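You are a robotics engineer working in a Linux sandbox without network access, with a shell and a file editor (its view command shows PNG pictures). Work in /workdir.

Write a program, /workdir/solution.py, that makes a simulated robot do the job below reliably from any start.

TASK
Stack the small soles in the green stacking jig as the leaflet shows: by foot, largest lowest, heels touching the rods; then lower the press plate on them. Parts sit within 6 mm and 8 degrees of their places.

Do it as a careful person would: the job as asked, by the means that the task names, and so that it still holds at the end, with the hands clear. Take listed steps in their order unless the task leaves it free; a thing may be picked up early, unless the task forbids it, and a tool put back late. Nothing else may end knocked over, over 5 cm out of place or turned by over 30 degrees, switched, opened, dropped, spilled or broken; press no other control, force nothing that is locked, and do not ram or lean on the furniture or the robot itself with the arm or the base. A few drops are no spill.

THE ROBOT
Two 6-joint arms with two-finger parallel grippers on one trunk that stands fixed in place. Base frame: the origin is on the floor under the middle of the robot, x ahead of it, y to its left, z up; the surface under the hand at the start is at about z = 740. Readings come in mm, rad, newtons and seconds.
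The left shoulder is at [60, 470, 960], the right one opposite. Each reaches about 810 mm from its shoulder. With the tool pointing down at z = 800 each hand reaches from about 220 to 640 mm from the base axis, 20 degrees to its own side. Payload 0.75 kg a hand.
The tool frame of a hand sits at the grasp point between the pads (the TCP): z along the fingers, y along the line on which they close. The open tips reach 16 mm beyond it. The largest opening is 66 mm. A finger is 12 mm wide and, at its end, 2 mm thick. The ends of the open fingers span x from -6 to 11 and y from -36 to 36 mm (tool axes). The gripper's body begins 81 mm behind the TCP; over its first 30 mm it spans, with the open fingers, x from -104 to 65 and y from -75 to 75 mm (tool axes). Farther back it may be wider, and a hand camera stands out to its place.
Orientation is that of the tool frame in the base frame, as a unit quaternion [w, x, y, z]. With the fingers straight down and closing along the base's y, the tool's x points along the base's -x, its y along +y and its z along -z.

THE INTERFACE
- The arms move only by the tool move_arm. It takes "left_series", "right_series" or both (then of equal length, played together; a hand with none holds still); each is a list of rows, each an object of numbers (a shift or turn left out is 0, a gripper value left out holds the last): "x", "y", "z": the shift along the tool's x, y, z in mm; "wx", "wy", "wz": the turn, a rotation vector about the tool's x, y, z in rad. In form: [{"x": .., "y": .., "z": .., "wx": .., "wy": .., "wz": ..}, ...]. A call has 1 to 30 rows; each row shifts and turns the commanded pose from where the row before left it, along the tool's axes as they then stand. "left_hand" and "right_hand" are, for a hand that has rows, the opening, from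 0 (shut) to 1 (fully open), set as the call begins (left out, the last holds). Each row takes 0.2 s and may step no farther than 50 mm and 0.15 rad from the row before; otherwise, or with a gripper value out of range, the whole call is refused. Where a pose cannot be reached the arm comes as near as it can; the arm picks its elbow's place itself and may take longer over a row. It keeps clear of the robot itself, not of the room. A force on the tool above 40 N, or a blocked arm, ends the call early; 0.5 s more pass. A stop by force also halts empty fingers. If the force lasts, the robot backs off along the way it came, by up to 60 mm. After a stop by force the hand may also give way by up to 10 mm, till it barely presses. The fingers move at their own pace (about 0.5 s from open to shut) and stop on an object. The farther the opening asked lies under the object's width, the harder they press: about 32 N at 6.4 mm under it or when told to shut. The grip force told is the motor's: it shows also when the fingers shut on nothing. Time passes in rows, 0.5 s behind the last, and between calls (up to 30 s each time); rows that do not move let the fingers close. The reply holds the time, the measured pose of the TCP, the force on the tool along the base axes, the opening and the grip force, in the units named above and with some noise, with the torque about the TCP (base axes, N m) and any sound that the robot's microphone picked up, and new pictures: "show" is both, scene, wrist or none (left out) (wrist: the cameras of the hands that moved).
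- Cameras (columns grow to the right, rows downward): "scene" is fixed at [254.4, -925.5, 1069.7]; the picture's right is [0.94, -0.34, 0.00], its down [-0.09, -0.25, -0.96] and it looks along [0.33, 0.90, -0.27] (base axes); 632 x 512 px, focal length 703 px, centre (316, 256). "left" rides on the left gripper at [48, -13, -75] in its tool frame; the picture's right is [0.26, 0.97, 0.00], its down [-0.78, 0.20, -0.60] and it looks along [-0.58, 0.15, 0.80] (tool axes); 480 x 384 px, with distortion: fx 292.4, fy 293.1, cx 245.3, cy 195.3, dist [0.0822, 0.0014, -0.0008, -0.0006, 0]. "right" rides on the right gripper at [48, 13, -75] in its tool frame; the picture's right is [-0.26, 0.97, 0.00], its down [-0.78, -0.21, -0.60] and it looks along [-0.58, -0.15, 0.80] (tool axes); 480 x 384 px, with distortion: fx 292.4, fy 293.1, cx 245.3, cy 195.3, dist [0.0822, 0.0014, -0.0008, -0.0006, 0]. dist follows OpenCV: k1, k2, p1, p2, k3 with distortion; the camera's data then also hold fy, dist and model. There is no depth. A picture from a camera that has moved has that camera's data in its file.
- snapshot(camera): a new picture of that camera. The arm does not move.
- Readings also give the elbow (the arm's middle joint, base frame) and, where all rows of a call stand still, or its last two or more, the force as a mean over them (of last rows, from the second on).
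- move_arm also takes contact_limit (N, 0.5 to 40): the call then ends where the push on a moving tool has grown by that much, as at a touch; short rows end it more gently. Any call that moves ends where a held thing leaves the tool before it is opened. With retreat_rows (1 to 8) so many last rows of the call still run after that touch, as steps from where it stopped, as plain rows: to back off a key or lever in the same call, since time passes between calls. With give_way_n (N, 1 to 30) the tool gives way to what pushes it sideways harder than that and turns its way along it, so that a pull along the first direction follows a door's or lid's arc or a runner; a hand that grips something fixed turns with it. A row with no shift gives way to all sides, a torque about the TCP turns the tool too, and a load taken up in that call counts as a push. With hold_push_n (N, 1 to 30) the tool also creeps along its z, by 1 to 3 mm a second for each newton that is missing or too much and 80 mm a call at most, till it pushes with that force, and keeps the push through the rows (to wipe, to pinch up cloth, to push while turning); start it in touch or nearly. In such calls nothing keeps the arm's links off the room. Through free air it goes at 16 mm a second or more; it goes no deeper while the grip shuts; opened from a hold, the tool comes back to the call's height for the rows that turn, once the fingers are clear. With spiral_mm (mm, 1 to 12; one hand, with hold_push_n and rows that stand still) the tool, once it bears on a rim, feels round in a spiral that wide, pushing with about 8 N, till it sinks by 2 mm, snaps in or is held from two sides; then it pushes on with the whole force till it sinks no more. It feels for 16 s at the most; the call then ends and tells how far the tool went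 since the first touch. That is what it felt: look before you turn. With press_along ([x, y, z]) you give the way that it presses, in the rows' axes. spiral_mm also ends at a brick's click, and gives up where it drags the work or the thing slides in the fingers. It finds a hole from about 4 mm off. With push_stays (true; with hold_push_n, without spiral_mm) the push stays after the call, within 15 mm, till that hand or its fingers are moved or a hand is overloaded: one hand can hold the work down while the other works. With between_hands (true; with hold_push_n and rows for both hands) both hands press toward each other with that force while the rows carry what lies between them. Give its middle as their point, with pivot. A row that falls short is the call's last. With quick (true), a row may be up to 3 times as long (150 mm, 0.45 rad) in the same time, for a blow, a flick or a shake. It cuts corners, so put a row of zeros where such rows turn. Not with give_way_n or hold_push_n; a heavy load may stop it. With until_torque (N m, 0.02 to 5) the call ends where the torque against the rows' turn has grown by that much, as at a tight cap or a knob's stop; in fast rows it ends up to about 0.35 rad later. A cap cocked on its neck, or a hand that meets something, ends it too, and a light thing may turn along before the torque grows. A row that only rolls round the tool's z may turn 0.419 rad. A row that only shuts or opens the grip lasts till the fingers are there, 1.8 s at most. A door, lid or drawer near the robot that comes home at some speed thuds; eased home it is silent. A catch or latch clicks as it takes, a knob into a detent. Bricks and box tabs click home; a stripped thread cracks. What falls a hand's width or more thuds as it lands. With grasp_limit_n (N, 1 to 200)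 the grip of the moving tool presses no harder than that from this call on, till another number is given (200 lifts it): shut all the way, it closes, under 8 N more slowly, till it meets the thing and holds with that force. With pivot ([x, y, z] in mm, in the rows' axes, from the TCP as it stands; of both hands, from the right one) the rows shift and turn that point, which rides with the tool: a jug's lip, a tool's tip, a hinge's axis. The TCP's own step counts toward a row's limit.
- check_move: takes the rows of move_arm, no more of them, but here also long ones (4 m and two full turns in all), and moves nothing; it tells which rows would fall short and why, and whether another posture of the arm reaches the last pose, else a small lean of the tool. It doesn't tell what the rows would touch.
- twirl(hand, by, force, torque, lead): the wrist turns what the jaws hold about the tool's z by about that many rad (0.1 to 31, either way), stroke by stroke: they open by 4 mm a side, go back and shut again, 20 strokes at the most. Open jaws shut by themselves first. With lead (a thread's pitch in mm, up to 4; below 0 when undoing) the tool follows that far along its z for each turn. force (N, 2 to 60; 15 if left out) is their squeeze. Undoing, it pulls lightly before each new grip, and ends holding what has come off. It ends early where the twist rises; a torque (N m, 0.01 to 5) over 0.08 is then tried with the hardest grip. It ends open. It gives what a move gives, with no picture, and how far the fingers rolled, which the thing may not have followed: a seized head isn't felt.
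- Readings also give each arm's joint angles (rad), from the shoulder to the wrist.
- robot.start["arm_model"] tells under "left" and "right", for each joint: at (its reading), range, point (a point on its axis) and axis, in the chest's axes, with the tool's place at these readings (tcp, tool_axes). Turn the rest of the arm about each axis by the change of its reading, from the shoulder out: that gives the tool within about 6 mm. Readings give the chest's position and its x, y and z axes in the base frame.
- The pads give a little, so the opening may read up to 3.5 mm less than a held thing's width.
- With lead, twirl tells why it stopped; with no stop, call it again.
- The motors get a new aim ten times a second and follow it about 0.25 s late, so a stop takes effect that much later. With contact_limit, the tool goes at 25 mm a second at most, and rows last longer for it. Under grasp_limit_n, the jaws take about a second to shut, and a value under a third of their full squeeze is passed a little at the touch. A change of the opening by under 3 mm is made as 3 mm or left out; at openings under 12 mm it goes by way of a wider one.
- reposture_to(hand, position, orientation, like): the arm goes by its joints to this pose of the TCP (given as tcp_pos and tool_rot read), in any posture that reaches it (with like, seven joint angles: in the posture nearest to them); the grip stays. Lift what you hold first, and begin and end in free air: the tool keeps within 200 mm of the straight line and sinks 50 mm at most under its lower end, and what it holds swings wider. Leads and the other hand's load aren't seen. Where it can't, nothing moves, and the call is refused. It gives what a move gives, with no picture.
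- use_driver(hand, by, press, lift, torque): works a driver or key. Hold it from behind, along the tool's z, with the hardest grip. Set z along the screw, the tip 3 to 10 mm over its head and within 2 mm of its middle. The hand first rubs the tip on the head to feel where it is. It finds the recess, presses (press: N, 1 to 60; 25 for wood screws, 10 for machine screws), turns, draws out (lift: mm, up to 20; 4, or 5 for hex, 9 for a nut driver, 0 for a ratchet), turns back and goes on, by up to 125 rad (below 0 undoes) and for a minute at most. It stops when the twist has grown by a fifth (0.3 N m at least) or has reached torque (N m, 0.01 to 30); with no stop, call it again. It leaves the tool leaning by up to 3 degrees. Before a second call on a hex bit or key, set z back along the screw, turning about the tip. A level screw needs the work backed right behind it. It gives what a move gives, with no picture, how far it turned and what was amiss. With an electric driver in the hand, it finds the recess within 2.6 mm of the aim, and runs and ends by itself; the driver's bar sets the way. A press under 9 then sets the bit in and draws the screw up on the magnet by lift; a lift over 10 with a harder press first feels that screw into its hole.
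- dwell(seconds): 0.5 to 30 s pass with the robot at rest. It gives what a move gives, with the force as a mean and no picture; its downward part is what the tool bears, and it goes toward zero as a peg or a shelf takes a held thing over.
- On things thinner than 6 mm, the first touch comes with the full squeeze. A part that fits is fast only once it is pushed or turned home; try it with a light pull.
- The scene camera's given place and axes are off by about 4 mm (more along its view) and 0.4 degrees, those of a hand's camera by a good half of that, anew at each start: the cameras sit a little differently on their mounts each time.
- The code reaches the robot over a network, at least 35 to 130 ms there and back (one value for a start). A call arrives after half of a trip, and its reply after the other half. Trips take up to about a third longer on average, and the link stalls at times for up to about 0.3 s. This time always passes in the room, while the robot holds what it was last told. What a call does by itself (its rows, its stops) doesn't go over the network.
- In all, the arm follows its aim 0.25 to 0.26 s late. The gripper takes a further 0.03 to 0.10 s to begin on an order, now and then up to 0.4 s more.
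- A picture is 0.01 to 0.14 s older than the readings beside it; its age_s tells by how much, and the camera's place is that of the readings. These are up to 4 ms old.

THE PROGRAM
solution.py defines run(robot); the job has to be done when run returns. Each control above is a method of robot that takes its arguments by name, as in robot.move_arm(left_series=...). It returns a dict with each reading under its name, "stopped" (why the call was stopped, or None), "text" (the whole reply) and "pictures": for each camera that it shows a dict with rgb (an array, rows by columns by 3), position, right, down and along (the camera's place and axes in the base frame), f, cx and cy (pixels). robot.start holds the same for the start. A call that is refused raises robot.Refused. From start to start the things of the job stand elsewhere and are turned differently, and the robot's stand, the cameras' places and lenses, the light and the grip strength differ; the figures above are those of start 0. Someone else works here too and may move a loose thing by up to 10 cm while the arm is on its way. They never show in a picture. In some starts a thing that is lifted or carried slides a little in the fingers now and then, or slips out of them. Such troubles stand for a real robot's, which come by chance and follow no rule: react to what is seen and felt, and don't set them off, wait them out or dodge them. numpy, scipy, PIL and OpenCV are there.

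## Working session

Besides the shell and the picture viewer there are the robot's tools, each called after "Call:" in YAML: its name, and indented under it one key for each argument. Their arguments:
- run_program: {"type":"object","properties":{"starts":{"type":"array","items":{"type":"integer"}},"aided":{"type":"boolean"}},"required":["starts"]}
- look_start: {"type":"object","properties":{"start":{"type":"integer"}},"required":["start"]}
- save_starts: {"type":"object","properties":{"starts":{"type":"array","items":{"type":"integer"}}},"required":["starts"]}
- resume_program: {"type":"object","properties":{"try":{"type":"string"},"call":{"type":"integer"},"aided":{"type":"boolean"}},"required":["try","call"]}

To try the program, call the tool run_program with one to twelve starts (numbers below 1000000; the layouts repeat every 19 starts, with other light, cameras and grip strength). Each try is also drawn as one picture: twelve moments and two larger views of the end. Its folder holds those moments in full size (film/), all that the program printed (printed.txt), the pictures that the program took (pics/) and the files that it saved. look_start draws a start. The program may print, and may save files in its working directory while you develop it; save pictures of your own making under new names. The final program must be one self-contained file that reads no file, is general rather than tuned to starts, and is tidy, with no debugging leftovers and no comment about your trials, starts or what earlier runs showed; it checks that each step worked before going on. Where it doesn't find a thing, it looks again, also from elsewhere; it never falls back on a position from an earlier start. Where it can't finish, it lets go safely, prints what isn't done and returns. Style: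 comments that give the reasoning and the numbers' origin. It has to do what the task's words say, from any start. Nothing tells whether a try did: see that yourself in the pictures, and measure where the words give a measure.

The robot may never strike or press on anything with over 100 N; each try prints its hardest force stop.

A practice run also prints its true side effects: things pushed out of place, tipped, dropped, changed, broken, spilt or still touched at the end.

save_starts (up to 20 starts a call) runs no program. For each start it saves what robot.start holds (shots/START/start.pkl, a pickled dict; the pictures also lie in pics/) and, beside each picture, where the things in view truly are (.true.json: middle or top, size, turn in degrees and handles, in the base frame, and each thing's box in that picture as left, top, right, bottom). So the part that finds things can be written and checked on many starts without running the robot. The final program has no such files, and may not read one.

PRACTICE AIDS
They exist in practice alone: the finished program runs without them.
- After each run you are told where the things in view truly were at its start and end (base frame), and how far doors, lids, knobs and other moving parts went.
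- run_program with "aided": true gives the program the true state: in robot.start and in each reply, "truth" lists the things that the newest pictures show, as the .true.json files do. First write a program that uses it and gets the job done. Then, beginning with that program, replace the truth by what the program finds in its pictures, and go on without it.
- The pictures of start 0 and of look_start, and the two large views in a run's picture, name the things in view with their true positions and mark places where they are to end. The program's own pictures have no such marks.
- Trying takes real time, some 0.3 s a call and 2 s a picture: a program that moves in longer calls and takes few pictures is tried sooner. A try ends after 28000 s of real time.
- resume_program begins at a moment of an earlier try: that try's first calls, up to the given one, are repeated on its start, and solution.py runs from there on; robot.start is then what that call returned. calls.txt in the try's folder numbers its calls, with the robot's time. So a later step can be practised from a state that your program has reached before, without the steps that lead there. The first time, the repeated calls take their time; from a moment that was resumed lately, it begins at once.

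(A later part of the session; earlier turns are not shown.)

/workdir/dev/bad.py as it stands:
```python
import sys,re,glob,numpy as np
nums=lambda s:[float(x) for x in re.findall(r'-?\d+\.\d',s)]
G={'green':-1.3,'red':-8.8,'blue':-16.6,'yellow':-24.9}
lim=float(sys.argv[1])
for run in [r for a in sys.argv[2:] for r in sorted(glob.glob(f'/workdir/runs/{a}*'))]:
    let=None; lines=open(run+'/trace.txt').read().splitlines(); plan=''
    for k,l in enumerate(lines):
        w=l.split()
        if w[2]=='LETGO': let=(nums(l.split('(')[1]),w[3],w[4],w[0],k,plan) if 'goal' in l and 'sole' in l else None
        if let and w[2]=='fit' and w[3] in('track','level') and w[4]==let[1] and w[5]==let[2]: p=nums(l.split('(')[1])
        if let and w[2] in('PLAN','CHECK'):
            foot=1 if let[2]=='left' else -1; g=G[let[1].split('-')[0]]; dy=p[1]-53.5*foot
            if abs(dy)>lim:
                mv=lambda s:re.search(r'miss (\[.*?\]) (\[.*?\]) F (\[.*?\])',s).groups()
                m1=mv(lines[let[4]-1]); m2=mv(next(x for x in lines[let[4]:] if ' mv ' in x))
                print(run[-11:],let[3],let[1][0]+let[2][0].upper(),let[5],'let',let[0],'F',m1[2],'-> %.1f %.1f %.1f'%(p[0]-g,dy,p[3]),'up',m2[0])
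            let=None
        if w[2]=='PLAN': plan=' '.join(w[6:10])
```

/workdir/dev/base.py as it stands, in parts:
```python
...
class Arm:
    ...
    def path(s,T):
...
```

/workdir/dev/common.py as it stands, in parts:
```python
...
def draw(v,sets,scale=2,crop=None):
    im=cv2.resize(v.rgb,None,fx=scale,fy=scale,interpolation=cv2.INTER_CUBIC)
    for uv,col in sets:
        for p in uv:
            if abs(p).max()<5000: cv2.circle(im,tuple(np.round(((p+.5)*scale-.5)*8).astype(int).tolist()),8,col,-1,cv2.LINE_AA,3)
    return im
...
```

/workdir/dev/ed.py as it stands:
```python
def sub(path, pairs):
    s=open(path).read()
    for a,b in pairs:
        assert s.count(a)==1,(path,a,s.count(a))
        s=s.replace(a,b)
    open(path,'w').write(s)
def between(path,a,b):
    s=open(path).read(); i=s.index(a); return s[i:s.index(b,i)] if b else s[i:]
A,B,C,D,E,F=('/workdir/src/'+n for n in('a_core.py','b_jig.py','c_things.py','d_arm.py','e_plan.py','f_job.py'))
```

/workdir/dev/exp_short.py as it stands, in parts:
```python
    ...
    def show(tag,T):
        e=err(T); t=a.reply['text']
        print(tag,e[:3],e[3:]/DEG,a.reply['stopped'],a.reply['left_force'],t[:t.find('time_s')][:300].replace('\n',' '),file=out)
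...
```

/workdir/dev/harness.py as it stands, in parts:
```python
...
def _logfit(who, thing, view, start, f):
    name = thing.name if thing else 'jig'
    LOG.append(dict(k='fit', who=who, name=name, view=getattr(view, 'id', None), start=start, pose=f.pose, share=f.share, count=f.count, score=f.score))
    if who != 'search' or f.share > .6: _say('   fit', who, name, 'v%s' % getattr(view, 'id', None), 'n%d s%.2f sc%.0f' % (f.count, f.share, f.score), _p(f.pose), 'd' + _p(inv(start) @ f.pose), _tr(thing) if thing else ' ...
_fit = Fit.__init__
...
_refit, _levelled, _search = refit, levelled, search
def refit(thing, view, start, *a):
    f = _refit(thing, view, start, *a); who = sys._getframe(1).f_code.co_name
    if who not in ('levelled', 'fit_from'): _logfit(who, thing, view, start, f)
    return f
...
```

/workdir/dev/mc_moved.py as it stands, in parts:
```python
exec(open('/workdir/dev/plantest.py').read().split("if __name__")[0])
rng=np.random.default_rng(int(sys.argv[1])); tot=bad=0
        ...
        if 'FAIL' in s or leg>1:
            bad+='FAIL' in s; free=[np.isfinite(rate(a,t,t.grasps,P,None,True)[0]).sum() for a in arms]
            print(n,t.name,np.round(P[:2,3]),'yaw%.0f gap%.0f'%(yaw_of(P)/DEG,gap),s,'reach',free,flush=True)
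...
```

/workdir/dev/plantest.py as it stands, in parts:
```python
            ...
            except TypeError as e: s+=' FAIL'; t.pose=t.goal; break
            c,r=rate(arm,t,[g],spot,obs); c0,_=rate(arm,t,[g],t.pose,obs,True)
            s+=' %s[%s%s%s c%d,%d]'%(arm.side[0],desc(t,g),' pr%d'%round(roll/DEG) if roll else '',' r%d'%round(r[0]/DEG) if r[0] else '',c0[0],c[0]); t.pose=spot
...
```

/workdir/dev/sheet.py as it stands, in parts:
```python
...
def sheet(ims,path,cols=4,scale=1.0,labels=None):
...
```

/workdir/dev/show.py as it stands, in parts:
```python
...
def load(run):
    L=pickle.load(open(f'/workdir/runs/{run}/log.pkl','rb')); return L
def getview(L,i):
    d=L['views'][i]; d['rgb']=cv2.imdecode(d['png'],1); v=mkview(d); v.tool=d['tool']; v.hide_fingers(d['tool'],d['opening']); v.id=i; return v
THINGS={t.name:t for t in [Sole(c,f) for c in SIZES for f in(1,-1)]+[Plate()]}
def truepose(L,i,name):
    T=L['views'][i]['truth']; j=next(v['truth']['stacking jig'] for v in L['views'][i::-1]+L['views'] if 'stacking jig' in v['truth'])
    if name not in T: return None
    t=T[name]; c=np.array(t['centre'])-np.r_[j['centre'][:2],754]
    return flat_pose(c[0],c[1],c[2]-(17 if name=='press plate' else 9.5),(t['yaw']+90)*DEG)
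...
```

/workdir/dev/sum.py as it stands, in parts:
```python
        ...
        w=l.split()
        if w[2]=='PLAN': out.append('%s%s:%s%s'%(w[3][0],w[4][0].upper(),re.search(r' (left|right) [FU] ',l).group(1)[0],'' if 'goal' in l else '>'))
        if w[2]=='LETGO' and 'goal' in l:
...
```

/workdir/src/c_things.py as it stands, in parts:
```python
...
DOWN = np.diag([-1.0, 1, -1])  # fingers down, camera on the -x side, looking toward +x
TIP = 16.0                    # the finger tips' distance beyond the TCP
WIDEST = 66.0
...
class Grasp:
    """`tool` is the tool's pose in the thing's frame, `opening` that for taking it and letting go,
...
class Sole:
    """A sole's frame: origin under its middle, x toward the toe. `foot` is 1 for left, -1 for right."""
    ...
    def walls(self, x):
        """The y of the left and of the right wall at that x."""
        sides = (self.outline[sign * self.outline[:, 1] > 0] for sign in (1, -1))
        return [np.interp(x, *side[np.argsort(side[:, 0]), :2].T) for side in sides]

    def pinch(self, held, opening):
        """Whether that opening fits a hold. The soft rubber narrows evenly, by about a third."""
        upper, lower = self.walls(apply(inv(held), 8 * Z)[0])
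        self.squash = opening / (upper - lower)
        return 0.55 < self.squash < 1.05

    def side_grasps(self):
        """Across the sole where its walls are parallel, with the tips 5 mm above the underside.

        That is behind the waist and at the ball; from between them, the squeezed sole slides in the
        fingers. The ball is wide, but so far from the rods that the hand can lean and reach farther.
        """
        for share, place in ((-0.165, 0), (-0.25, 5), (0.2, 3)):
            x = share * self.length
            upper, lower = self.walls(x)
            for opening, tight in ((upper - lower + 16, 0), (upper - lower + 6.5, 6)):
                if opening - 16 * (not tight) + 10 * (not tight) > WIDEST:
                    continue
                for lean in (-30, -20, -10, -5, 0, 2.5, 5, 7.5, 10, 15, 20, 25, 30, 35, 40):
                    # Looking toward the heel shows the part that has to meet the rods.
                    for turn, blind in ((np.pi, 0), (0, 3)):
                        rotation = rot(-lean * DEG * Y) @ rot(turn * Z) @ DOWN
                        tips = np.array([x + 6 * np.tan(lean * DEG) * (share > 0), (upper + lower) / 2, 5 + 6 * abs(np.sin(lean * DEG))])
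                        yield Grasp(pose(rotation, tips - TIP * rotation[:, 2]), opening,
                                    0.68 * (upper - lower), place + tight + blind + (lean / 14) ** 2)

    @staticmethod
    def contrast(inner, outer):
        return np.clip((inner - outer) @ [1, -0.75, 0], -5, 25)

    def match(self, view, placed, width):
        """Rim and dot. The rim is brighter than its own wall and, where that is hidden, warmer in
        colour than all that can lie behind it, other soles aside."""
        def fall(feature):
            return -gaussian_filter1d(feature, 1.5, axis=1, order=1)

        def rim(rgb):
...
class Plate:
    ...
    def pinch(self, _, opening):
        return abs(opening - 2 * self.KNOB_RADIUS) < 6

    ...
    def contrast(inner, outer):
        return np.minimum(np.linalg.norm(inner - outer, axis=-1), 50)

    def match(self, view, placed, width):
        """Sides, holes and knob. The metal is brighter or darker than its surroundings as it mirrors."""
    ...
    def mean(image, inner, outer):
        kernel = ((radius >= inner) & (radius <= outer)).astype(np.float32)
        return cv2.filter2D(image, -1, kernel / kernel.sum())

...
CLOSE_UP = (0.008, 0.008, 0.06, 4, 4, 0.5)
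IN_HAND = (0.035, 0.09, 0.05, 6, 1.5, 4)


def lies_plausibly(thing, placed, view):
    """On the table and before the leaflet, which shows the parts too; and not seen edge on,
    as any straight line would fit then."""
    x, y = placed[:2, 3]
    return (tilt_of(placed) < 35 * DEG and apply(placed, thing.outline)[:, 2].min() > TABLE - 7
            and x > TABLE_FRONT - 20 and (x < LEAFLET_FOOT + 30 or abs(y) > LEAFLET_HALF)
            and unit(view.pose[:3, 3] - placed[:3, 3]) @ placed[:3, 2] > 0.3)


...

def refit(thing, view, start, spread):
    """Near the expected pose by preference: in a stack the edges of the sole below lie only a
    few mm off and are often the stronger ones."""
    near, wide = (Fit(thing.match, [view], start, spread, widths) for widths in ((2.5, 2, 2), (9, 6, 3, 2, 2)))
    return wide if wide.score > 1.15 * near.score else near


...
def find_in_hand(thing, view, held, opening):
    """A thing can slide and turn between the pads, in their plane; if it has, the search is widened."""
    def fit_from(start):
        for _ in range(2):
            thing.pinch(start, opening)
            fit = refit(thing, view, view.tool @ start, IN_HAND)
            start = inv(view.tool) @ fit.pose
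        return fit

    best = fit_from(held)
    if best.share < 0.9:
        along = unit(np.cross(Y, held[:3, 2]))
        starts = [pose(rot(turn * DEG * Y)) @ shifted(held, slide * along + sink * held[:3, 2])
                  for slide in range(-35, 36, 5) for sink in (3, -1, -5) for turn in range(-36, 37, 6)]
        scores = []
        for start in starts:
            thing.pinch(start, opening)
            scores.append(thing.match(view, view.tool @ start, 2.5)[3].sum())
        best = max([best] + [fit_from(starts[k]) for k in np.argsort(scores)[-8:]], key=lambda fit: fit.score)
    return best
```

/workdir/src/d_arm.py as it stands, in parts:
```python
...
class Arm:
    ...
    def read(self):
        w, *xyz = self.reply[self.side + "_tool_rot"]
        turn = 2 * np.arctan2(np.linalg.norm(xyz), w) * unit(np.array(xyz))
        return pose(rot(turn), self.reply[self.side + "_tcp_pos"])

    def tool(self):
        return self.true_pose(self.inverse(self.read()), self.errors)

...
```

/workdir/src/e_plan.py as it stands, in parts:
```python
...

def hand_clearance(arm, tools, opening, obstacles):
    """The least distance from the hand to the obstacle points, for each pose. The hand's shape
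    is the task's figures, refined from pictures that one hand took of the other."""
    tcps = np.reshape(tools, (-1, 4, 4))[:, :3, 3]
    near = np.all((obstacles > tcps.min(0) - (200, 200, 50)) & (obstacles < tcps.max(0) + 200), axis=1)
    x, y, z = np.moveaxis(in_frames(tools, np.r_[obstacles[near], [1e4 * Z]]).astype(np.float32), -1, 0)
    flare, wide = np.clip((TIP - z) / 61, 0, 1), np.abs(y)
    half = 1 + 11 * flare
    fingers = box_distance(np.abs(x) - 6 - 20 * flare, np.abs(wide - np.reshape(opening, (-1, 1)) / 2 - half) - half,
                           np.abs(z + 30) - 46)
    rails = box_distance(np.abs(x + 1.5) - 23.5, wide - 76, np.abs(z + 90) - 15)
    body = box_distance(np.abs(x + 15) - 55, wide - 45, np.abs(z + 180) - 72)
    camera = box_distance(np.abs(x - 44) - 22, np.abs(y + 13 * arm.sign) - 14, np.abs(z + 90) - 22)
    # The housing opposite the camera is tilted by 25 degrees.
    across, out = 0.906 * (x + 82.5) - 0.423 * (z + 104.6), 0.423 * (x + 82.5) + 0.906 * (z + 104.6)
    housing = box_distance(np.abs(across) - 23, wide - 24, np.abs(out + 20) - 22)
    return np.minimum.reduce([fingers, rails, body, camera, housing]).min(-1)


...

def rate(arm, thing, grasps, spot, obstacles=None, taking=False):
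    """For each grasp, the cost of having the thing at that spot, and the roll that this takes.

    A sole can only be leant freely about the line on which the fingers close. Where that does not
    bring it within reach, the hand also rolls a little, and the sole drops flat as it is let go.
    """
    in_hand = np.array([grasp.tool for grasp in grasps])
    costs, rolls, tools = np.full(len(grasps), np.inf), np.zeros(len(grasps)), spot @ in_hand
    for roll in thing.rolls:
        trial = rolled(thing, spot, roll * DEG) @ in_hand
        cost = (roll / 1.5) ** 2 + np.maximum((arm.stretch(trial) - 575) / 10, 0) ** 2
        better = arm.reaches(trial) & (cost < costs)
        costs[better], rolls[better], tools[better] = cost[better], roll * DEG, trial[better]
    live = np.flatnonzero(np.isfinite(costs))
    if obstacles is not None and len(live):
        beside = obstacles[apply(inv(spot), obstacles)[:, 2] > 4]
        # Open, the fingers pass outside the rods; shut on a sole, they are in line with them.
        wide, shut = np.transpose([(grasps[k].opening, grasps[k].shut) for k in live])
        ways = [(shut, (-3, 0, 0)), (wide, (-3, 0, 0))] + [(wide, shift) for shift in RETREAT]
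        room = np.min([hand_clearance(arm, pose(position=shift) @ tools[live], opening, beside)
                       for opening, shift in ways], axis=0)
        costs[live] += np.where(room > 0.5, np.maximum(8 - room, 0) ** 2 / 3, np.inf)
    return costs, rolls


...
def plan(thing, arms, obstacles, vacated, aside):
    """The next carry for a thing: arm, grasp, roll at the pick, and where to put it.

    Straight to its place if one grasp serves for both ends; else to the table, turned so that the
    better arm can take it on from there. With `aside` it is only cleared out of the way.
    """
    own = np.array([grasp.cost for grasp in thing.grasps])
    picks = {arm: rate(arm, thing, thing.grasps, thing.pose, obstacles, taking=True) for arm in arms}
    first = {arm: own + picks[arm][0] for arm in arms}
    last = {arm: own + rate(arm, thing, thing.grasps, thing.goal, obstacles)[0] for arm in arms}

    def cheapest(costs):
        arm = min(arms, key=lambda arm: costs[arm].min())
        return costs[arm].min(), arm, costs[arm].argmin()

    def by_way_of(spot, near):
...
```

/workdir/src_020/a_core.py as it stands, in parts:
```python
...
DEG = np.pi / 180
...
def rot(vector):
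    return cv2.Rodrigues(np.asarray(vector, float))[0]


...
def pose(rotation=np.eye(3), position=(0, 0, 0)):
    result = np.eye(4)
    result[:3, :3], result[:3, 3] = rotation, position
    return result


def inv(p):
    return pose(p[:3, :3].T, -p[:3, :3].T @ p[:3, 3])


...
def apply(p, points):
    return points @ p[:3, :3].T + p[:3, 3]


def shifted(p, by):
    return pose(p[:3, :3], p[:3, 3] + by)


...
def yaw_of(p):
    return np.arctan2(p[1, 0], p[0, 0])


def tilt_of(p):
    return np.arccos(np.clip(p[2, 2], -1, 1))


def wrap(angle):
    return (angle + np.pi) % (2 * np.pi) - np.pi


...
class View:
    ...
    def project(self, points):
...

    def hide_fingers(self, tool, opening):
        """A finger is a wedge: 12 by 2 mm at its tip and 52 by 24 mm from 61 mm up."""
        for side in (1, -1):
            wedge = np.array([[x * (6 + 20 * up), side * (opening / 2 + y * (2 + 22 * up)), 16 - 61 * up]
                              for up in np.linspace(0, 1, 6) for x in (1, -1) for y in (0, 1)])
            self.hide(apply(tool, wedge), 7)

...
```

View /workdir/v/a.png

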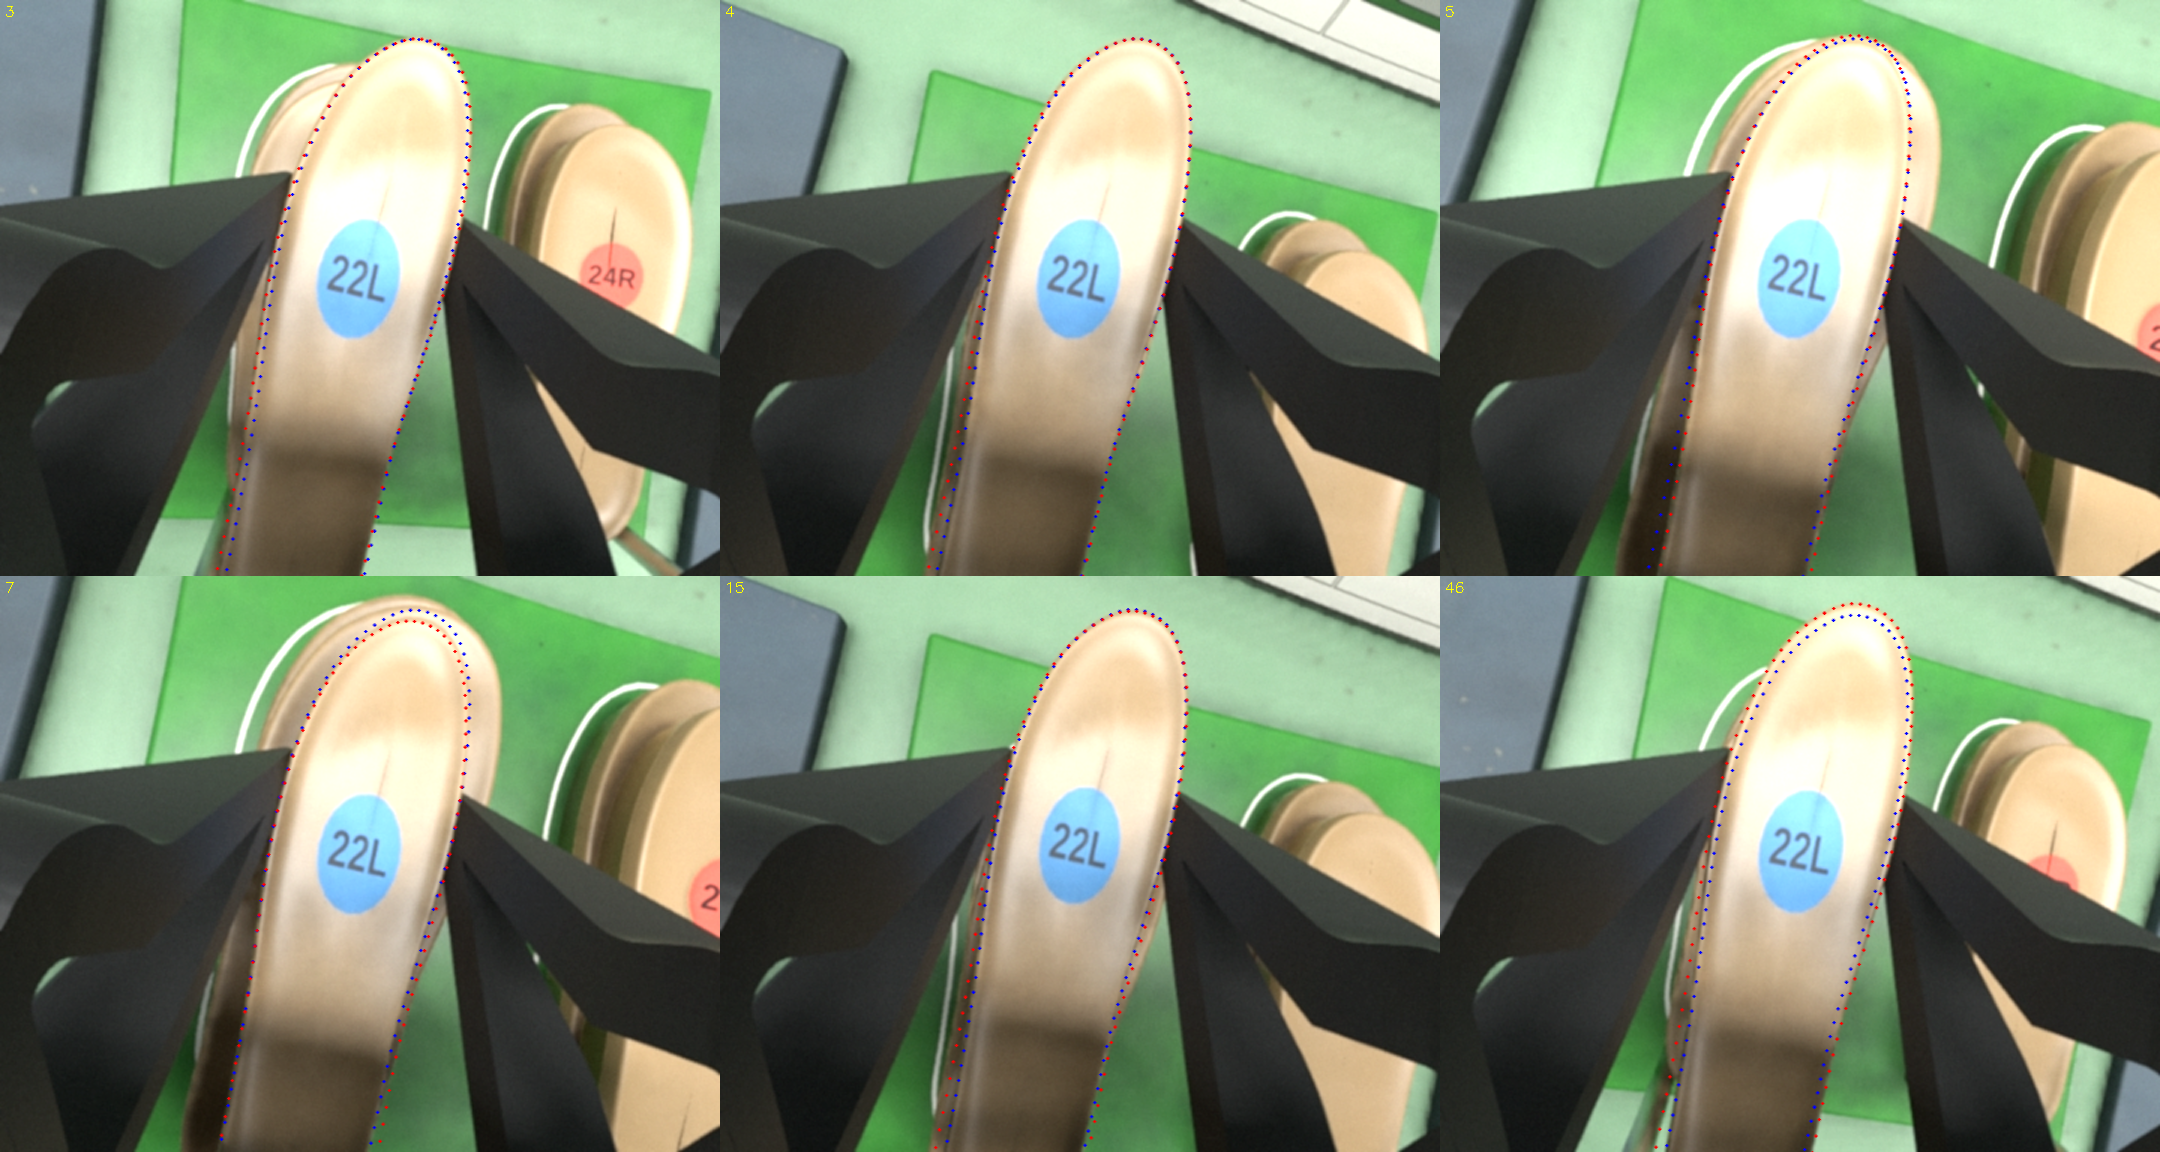

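```bash
cd /workdir && cat > dev/bench_held.py <<'E'
# in-hand fits, chained as in the program, against truth: x y z yaw errors per grasp kind
exec(open('/workdir/dev/show.py').read().split("if __name__")[0])
import os,time
def cases(prefixes):
    S=[]
    for r in [r for p in prefixes for r in sorted(glob.glob(f'/workdir/runs/{p}*'))]:
        run=r.split('/')[-1]; L=load(run); last=None
        for e in L['log']:
            if e['k']=='fit' and e['who']!='regard': last=None
            if e['k']=='fit' and e['who']=='regard' and 'sole' in e['name']:
                i=e['view']; T=truepose(L,i,e['name']); d={k:x for k,x in L['views'][i].items() if k not in('truth','rgb')}
                if last is None: last=[]; S.append((run,e['name'],inv(d['tool'])@e['start'],last))
                tr=L['views'][i]['truth'].get(e['name'])
                last.append((i,d,T,tr and tr.get('tilt')))
    return S
key='/tmp/held_%s.pkl'%'_'.join(sys.argv[1:])
if not os.path.exists(key): pickle.dump(cases(sys.argv[1:]),open(key,'wb'))
S=pickle.load(open(key,'rb'))
def bench(label,verbose=False):
    R=[]; t0=time.time()
    for run,name,held,views in S:
        t=THINGS[name]; ball=inv(held)[0,3]>0
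        for i,d,T,tilt in views:
            v=getview(dict(views={i:d}),i); f=find_in_hand(t,v,held,d['opening'])
            if f.share>.7: held=inv(v.tool)@f.pose
            if T is None: continue
            P=v.tool@held; c=apply(P,9.5*Z)-apply(T,9.5*Z); c=rot(-yaw_of(T)*Z)@c
            R.append([ball,*c,wrap(yaw_of(P)-yaw_of(T))/DEG,tilt_of(P)/DEG-(tilt or 0),f.share])
            if verbose and (abs(c).max()>3.5 or f.share<.75): print(run,i,np.round(R[-1],1))
    R=np.array(R,float)
    for b in(0,1):
        Q=R[R[:,0]==b,1:]
        if len(Q): print(label,'ball' if b else 'waist',len(Q),'mean',Q.mean(0).round(2),'sd',Q[:,:5].std(0).round(1),'max',abs(Q[:,:5]).max(0).round(1),'fail',(Q[:,5]<=.7).sum(),'%.0fs'%(time.time()-t0))
if __name__=='__main__': bench('now')
E
cat > /tmp/b.py <<'E'
import sys; sys.argv=['','022']; exec(open('/workdir/dev/bench_held.py').read().replace("if __name__=='__main__': bench('now')",""))
_pinch=Sole.pinch
for extra in(0,1,2,3):
    Sole.pinch=lambda s,h,o:_pinch(s,h,o+extra); bench('extra%d'%extra)
E
python3 /tmp/b.py; python3 dev/bench_held.py 020_start5 021
```

```text
extra0 ball 42 mean [-0.41  0.01  3.51 -0.27  0.74  0.9 ] sd [0.4 0.4 1.7 0.6 2.2] max [1.5 1.  6.4 1.9 5.7] fail 0 16s
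extra1 ball 42 mean [-0.21 -0.39  0.6   0.13  0.82  0.89] sd [0.3 0.4 1.  0.5 1.1] max [1.1 1.3 2.9 1.  3.5] fail 2 15s
extra2 ball 42 mean [ 0.49 -0.43 -1.62  0.16  1.24  0.86] sd [0.5 0.5 0.7 0.5 0.8] max [1.3 1.4 2.9 1.2 2.9] fail 0 23s
extra3 ball 42 mean [ 1.09 -0.46 -3.39  0.19  2.84  0.83] sd [0.5 0.6 1.1 0.5 1.6] max [2.  1.6 6.9 1.1 9.4] fail 1 23s
now waist 224 mean [-0.77 -0.19 -0.03  0.07  0.59  0.97] sd [1.3 0.6 1.  0.6 1.4] max [9.7 2.3 6.7 2.7 6.2] fail 1 22s
```

```bash
cd /workdir && cat > /tmp/b.py <<'E'
import sys; sys.argv=['','020_start5','021']; exec(open('/workdir/dev/bench_held.py').read().replace("if __name__=='__main__': bench('now')",""))
_pinch=Sole.pinch
for extra in(0.5,1):
    Sole.pinch=lambda s,h,o:_pinch(s,h,o+extra); bench('extra%.1f'%extra,extra==.5)
E
cat > /tmp/c.py <<'E'
import sys; sys.argv=['','022']; exec(open('/workdir/dev/bench_held.py').read().replace("if __name__=='__main__': bench('now')",""))
_pinch=Sole.pinch
Sole.pinch=lambda s,h,o:_pinch(s,h,o+1.3)
bench('1.3',True)
for IN_HAND in((0.01, 0.09, 0.03, 6, .5, 4),(0.01, 0.04, 0.03, 4, .5, 2)): bench(str(IN_HAND))
E
python3 /tmp/b.py & python3 /tmp/c.py > /tmp/c.txt; wait; cat /tmp/c.txt
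```

```text
020_start52 21 [ 0.  -4.1  0.7 -2.5  0.4  1.   0.9]
020_start54 87 [ 0.  -5.9 -0.8 -1.3  1.3  5.4  0.8]
021_start54 33 [ 0.  -0.8 -0.3 -1.4 -0.9  2.2  0.7]
021_start54 49 [ 0.  -5.2  0.5 -0.4  1.1  2.5  0.7]
021_start54 50 [ 0.  -5.8  0.2 -0.7  1.   2.1  0.7]
021_start54 53 [  0.  -11.2  -0.3  -0.4   2.    3.3   0.8]
021_start54 69 [ 0.  -9.7 -0.3  0.2  2.5  4.3  0.7]
021_start54 70 [  0.  -10.3  -0.4  -0.2   2.5   4.2   0.7]
021_start54 78 [ 0.  -5.9 -0.6 -0.1  1.5  0.7  0.7]
021_start54 79 [ 0.  -6.5 -0.6 -0.   1.6  1.2  0.7]
021_start54 80 [ 0.   1.6  2.7  6.   0.8 -0.5  0.9]
021_start54 82 [0.  0.4 2.3 5.1 1.5 1.1 0.9]
extra0.5 waist 224 mean [-1.09 -0.3  -1.19  0.    0.63  0.96] sd [1.5 0.6 1.1 0.6 1.2] max [11.2  2.7  6.   2.5  5.4] fail 1 23s
extra1.0 waist 224 mean [-1.41 -0.43 -2.4  -0.09  0.96  0.96] sd [1.7 0.7 1.  0.6 1.2] max [11.2  2.2  4.5  2.3  7.3] fail 3 27s
022_start54 17 [ 1.  -0.2 -0.2  0.5  0.5  1.3  0.7]
022_start54 41 [ 1.   0.4 -0.1 -0.6  0.8  3.8  0.7]
022_start54 49 [ 1.  -0.2 -0.3 -0.  -0.   0.9  0.7]
022_start54 71 [ 1.   0.6 -0.2 -0.8  0.4  1.2  0.6]
1.3 ball 42 mean [-0.11 -0.38 -0.03  0.17  1.04  0.88] sd [0.4 0.4 1.  0.5 0.9] max [1.1 1.2 2.2 1.1 3.8] fail 3 13s
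(0.01, 0.09, 0.03, 6, 0.5, 4) ball 42 mean [-0.13 -0.43 -0.2   0.18  0.76  0.88] sd [0.4 0.4 0.9 0.5 1. ] max [1.1 1.3 2.4 1.1 2.4] fail 1 14s
(0.01, 0.04, 0.03, 4, 0.5, 2) ball 42 mean [-0.12 -0.44 -0.31  0.18  0.83  0.88] sd [0.4 0.4 0.8 0.5 1. ] max [1.1 1.3 2.1 1.1 3.8] fail 2 14s
```

```bash
cd /workdir && cat > /tmp/a.py <<'E'
import sys; sys.argv=['','020_start5','021']; exec(open('/workdir/dev/bench_held.py').read().replace("if __name__=='__main__': bench('now')",""))
ims=[];labs=[]
for run,name,held,views in S:
    if not any((run,i) in(('021_start54',53),('021_start54',69),('020_start54',87),('021_start54',80)) for i,*_ in views): continue
    t=THINGS[name]
    for i,d,T,tilt in views:
        v=getview(dict(views={i:d}),i); h0=held; f=find_in_hand(t,v,held,d['opening'])
        if f.share>.7: held=inv(v.tool)@f.pose
        if (run,i) in(('021_start54',53),('021_start54',69),('020_start54',87),('021_start54',80)):
            t.pinch(h0,d['opening']); E=t.edge*[1,t.squash,1]; p,px,n,w=t.match(v,v.tool@h0,2.5)
            t.pinch(held,d['opening']); E2=t.edge*[1,t.squash,1]
            v.rgb=np.clip(v.rgb*1.2,0,255).astype(np.uint8)
            ims.append(draw(v,[(v.project(apply(v.tool@h0,E)),(0,0,255)),(v.project(apply(f.pose,E2)),(255,0,0)),(px[w>0],(255,255,0))],1.7)); labs.append('%d s%.2f'%(i,f.share))
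sheet(ims,'/workdir/v/a.png',cols=2,labels=labs)
E
python3 /tmp/a.py
```

```text
(no output)
```

View /workdir/v/a.png

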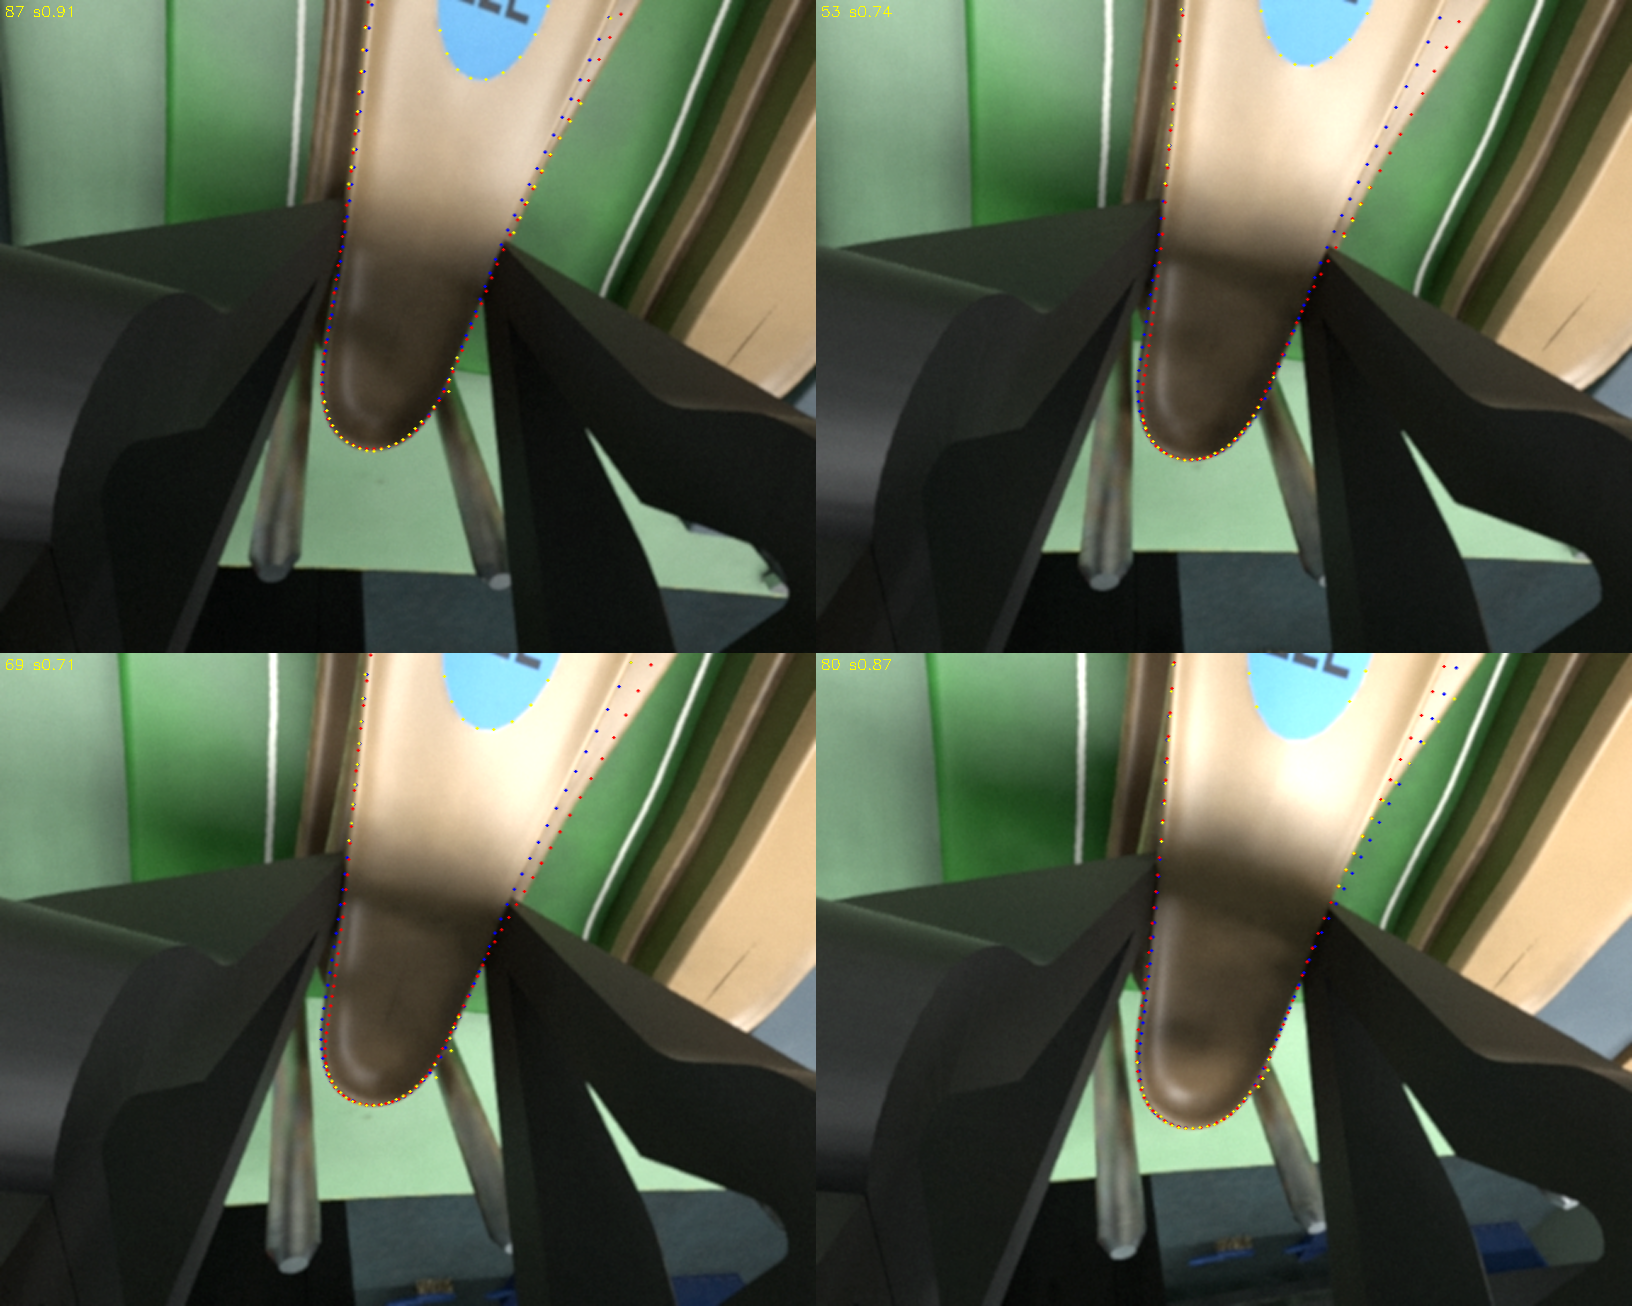

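```bash
cd /workdir && cat > /tmp/e.py <<'E'
exec(open('/workdir/dev/ed.py').read())
sub(A,[("    def hide_fingers(self",'''    def hide_rim(self, points, margin):
        """Leaves out so many pixels on either side of a closed line."""
        line = np.clip(self.project(points), -3e3, 3e3).astype(np.int32)
        self.usable &= cv2.polylines(np.zeros(self.usable.shape, np.uint8), [line], True, 1, 2 * margin + 1) == 0

    def hide_fingers(self''')])
sub(C,[('''        """Whether that opening fits a hold. The soft rubber narrows evenly, by about a third."""
        upper, lower = self.walls(apply(inv(held), 8 * Z)[0])
        self.squash = opening / (upper - lower)
''','''        """Whether that opening fits a hold. The soft rubber narrows evenly, by about a third;
        the bulge of the ball also sinks into the pads."""
        x = apply(inv(held), 8 * Z)[0]
        upper, lower = self.walls(x)
        self.squash = (opening + 1.3 * (x > 0)) / (upper - lower)
'''),
("IN_HAND = (0.035, 0.09, 0.05, 6, 1.5, 4)","IN_HAND = (0.015, 0.09, 0.04, 6, 0.8, 4)"),
("        best = max([best] + [fit_from(starts[k]) for k in np.argsort(scores)[-8:]], key=lambda fit: fit.score)\n    return best",
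 "        slid = max((fit_from(starts[k]) for k in np.argsort(scores)[-8:]), key=lambda fit: fit.score)\n        if slid.score > GAIN * best.score:\n            return slid\n    return best"),
("def lies_plausibly","GAIN = 1.15\n\n\ndef lies_plausibly"),("1.15 * near.score","GAIN * near.score")])
sub('/workdir/dev/bench_held.py',[("                last.append((i,d,T,tr and tr.get('tilt')))","                st=L['states'][max([k for k in L['states'] if k<=d['n']])]; d['others']=[(n,t['pose']) for n,t in zip(THINGS,st['things']) if n!=e['name'] and 'sole' in n and t['pose'] is not None]\n                last.append((i,d,T,tr and tr.get('tilt')))"),
("i); f=find_in_hand(t,v,held,d['opening'])","""i)
            for n,P in d['others']*(MARGIN>0):
                if np.linalg.norm(P[:3,3]-v.tool[:3,3])<160: v.hide_rim(apply(P,THINGS[n].edge),MARGIN)
            if JOLT and i!=views[0][0]:
                a=rng.choice([-1,1])*rng.uniform(3,9); held=pose(rot(rng.normal(0,4)*DEG*Y))@shifted(held,a*held[:3,0]+rng.normal(0,1.5)*held[:3,2])
            f=find_in_hand(t,v,held,d['opening'])"""),("def bench(","MARGIN=0;JOLT=0;rng=np.random.default_rng(0)\ndef bench(")])
E
python3 /tmp/e.py; rm /tmp/held_*; cat > /tmp/b.py <<'E'
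import sys; which=sys.argv[1]; sys.argv=['','020_start5','021','022']; exec(open('/workdir/dev/bench_held.py').read().replace("if __name__=='__main__': bench('now')",""))
for MARGIN,GAIN,JOLT in eval(which): bench('m%d g%.2f j%d'%(MARGIN,GAIN,JOLT))
E
python3 /tmp/b.py "[(0,1.15,0)]"; python3 /tmp/b.py "[(4,1.15,0),(6,1.15,0),(0,1.35,0),(5,1.35,0)]" > /tmp/b.txt & python3 /tmp/b.py "[(0,1.15,1),(5,1.15,1),(5,1.35,1)]" > /tmp/c.txt; wait; cat /tmp/b.txt /tmp/c.txt
```

```text
m0 g1.15 j0 waist 224 mean [-0.61 -0.18 -0.09  0.03  0.52  0.97] sd [0.8 0.6 0.8 0.5 1.3] max [9.2 1.5 2.6 2.  5. ] fail 0 36s
m0 g1.15 j0 ball 42 mean [-0.11 -0.42 -0.3   0.16  0.62  0.89] sd [0.4 0.4 0.7 0.5 0.9] max [1.1 1.3 2.  1.1 2.4] fail 0 36s
m4 g1.15 j0 waist 224 mean [-0.67 -0.19 -0.09  0.04  0.52  0.97] sd [1.  0.6 0.8 0.5 1.3] max [9.2 1.5 2.5 2.7 5. ] fail 0 20s
m4 g1.15 j0 ball 42 mean [-0.21 -0.45  0.58  0.18  0.58  0.97] sd [0.3 0.4 1.1 0.5 1. ] max [1.1 1.3 3.2 1.  2.2] fail 0 20s
m6 g1.15 j0 waist 224 mean [-0.71 -0.19 -0.07  0.06  0.54  0.97] sd [1.1 0.6 0.8 0.6 1.3] max [10.   1.5  2.4  2.7  5. ] fail 0 18s
m6 g1.15 j0 ball 42 mean [-0.23 -0.47  0.69  0.22  0.46  0.97] sd [0.3 0.4 1.  0.5 1. ] max [1.1 1.3 3.2 1.1 2. ] fail 0 18s
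m0 g1.35 j0 waist 224 mean [-0.57 -0.18 -0.1   0.02  0.5   0.97] sd [0.6 0.6 0.8 0.5 1.3] max [3.2 1.5 2.6 1.4 5. ] fail 0 40s
m0 g1.35 j0 ball 42 mean [-0.12 -0.41 -0.27  0.19  0.7   0.89] sd [0.4 0.4 0.7 0.5 1. ] max [1.1 1.3 2.  1.1 2.4] fail 0 40s
m5 g1.35 j0 waist 224 mean [-0.58 -0.18 -0.1   0.03  0.5   0.97] sd [0.6 0.6 0.8 0.5 1.3] max [3.2 1.5 2.5 1.5 4.6] fail 0 23s
m5 g1.35 j0 ball 42 mean [-0.22 -0.46  0.68  0.21  0.54  0.97] sd [0.3 0.4 1.1 0.5 1. ] max [1.1 1.3 3.5 1.1 2. ] fail 0 23s
m0 g1.15 j1 waist 224 mean [-0.74 -0.18  0.01  0.05  0.64  0.96] sd [1.3 0.6 1.1 0.5 1.4] max [9.4 1.5 6.2 2.5 5.1] fail 2 45s
m0 g1.15 j1 ball 42 mean [ 0.26 -0.43  0.08  0.17  0.99  0.89] sd [1.8 0.4 1.2 0.5 1.2] max [10.8  1.3  3.   1.1  5.5] fail 2 45s
m5 g1.15 j1 waist 224 mean [-0.69 -0.19 -0.03  0.06  0.62  0.97] sd [1.3 0.6 1.  0.6 1.4] max [9.4 1.5 5.  2.7 5. ] fail 0 35s
m5 g1.15 j1 ball 42 mean [-0.18 -0.44  0.38  0.19  0.85  0.97] sd [0.3 0.4 1.4 0.5 1.4] max [1.1 1.3 3.6 1.1 6.5] fail 0 35s
m5 g1.35 j1 waist 224 mean [-0.81 -0.18  0.03  0.09  0.67  0.97] sd [1.8 0.6 1.3 0.6 1.5] max [12.9  1.9  8.3  2.7  6.1] fail 2 43s
m5 g1.35 j1 ball 42 mean [-0.54 -0.44  0.77  0.23  0.73  0.95] sd [1.5 0.4 1.3 0.5 0.9] max [8.3 1.3 4.  1.4 2.8] fail 2 43s
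```

```bash
cd /workdir && cat > /tmp/e.py <<'E'
exec(open('/workdir/dev/ed.py').read())
sub(A,[(between(A,"    def hide_rim(","    def hide_fingers("),"")])
sub(C,[("GAIN = 1.15\n\n\n",""),("def refit(thing, view, start, spread):","def refit(thing, view, start, spread, gain=1.15):"),("GAIN * near.score","gain * near.score"),
("view.tool @ start, IN_HAND)","view.tool @ start, IN_HAND, gain=1.3)"),("GAIN * best.score","1.3 * best.score"),
(between(C,"        for share, place in ((-0.165, 0)","    @staticmethod\n    def contrast(inner, outer):\n        return np.clip"),'''        for share, rank in ((-0.165, 0), (0.2, 3), (-0.25, 5)):
            x = share * self.length
            upper, lower = self.walls(x)
            width = upper - lower
            # A narrow opening passes close to neighbours and rods, but leaves less room for error.
            for opening in {min(width + spare, WIDEST) for spare in (16, 7) if width + 6 < WIDEST}:
                for lean in np.array([-30, -20, -10, -5, 0, 2.5, 5, 7.5, 10, 15, 20, 25, 30, 35, 40]) * DEG:
                    # Looking toward the heel shows the part that has to meet the rods.
                    for turn, blind in ((np.pi, 0), (0, 3)):
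                        rotation = rot(-lean * Y) @ rot(turn * Z) @ DOWN
                        tips = np.array([x + 6 * np.tan(lean) * (x > 0), (upper + lower) / 2, 5 + 6 * abs(np.sin(lean))])
                        yield Grasp(pose(rotation, tips - TIP * rotation[:, 2]), opening, 0.68 * width,
                                    rank + blind + (width + 16 - opening) / 1.5 + (lean / (14 * DEG)) ** 2)

''')])
sub(E,[("def rate(arm, thing, grasps, spot, obstacles=None, taking=False):","def rate(arm, thing, grasps, spot, obstacles=None):"),("obstacles, taking=True)","obstacles)")])
sub('/workdir/dev/harness.py',[("def refit(thing, view, start, *a):\n    f = _refit(thing, view, start, *a)","def refit(thing, view, start, *a, **k):\n    f = _refit(thing, view, start, *a, **k)")])
sub('/workdir/dev/plantest.py',[("t.pose,obs,True)","t.pose,obs)")]); sub('/workdir/dev/mc_moved.py',[("P,None,True)","P,None)")])
sub('/workdir/dev/bad.py',[("m1=mv(lines[let[4]-1])","m1=mv(next(x for x in lines[let[4]::-1] if ' mv ' in x))")])
sub('/workdir/dev/sum.py',[("'' if 'goal' in l else '>'))","('B' if ' x-' not in l else '')+('' if 'goal' in l else '>')))")])
E
python3 /tmp/e.py; ./build.sh dev
```

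```text
1571 solution.py
```

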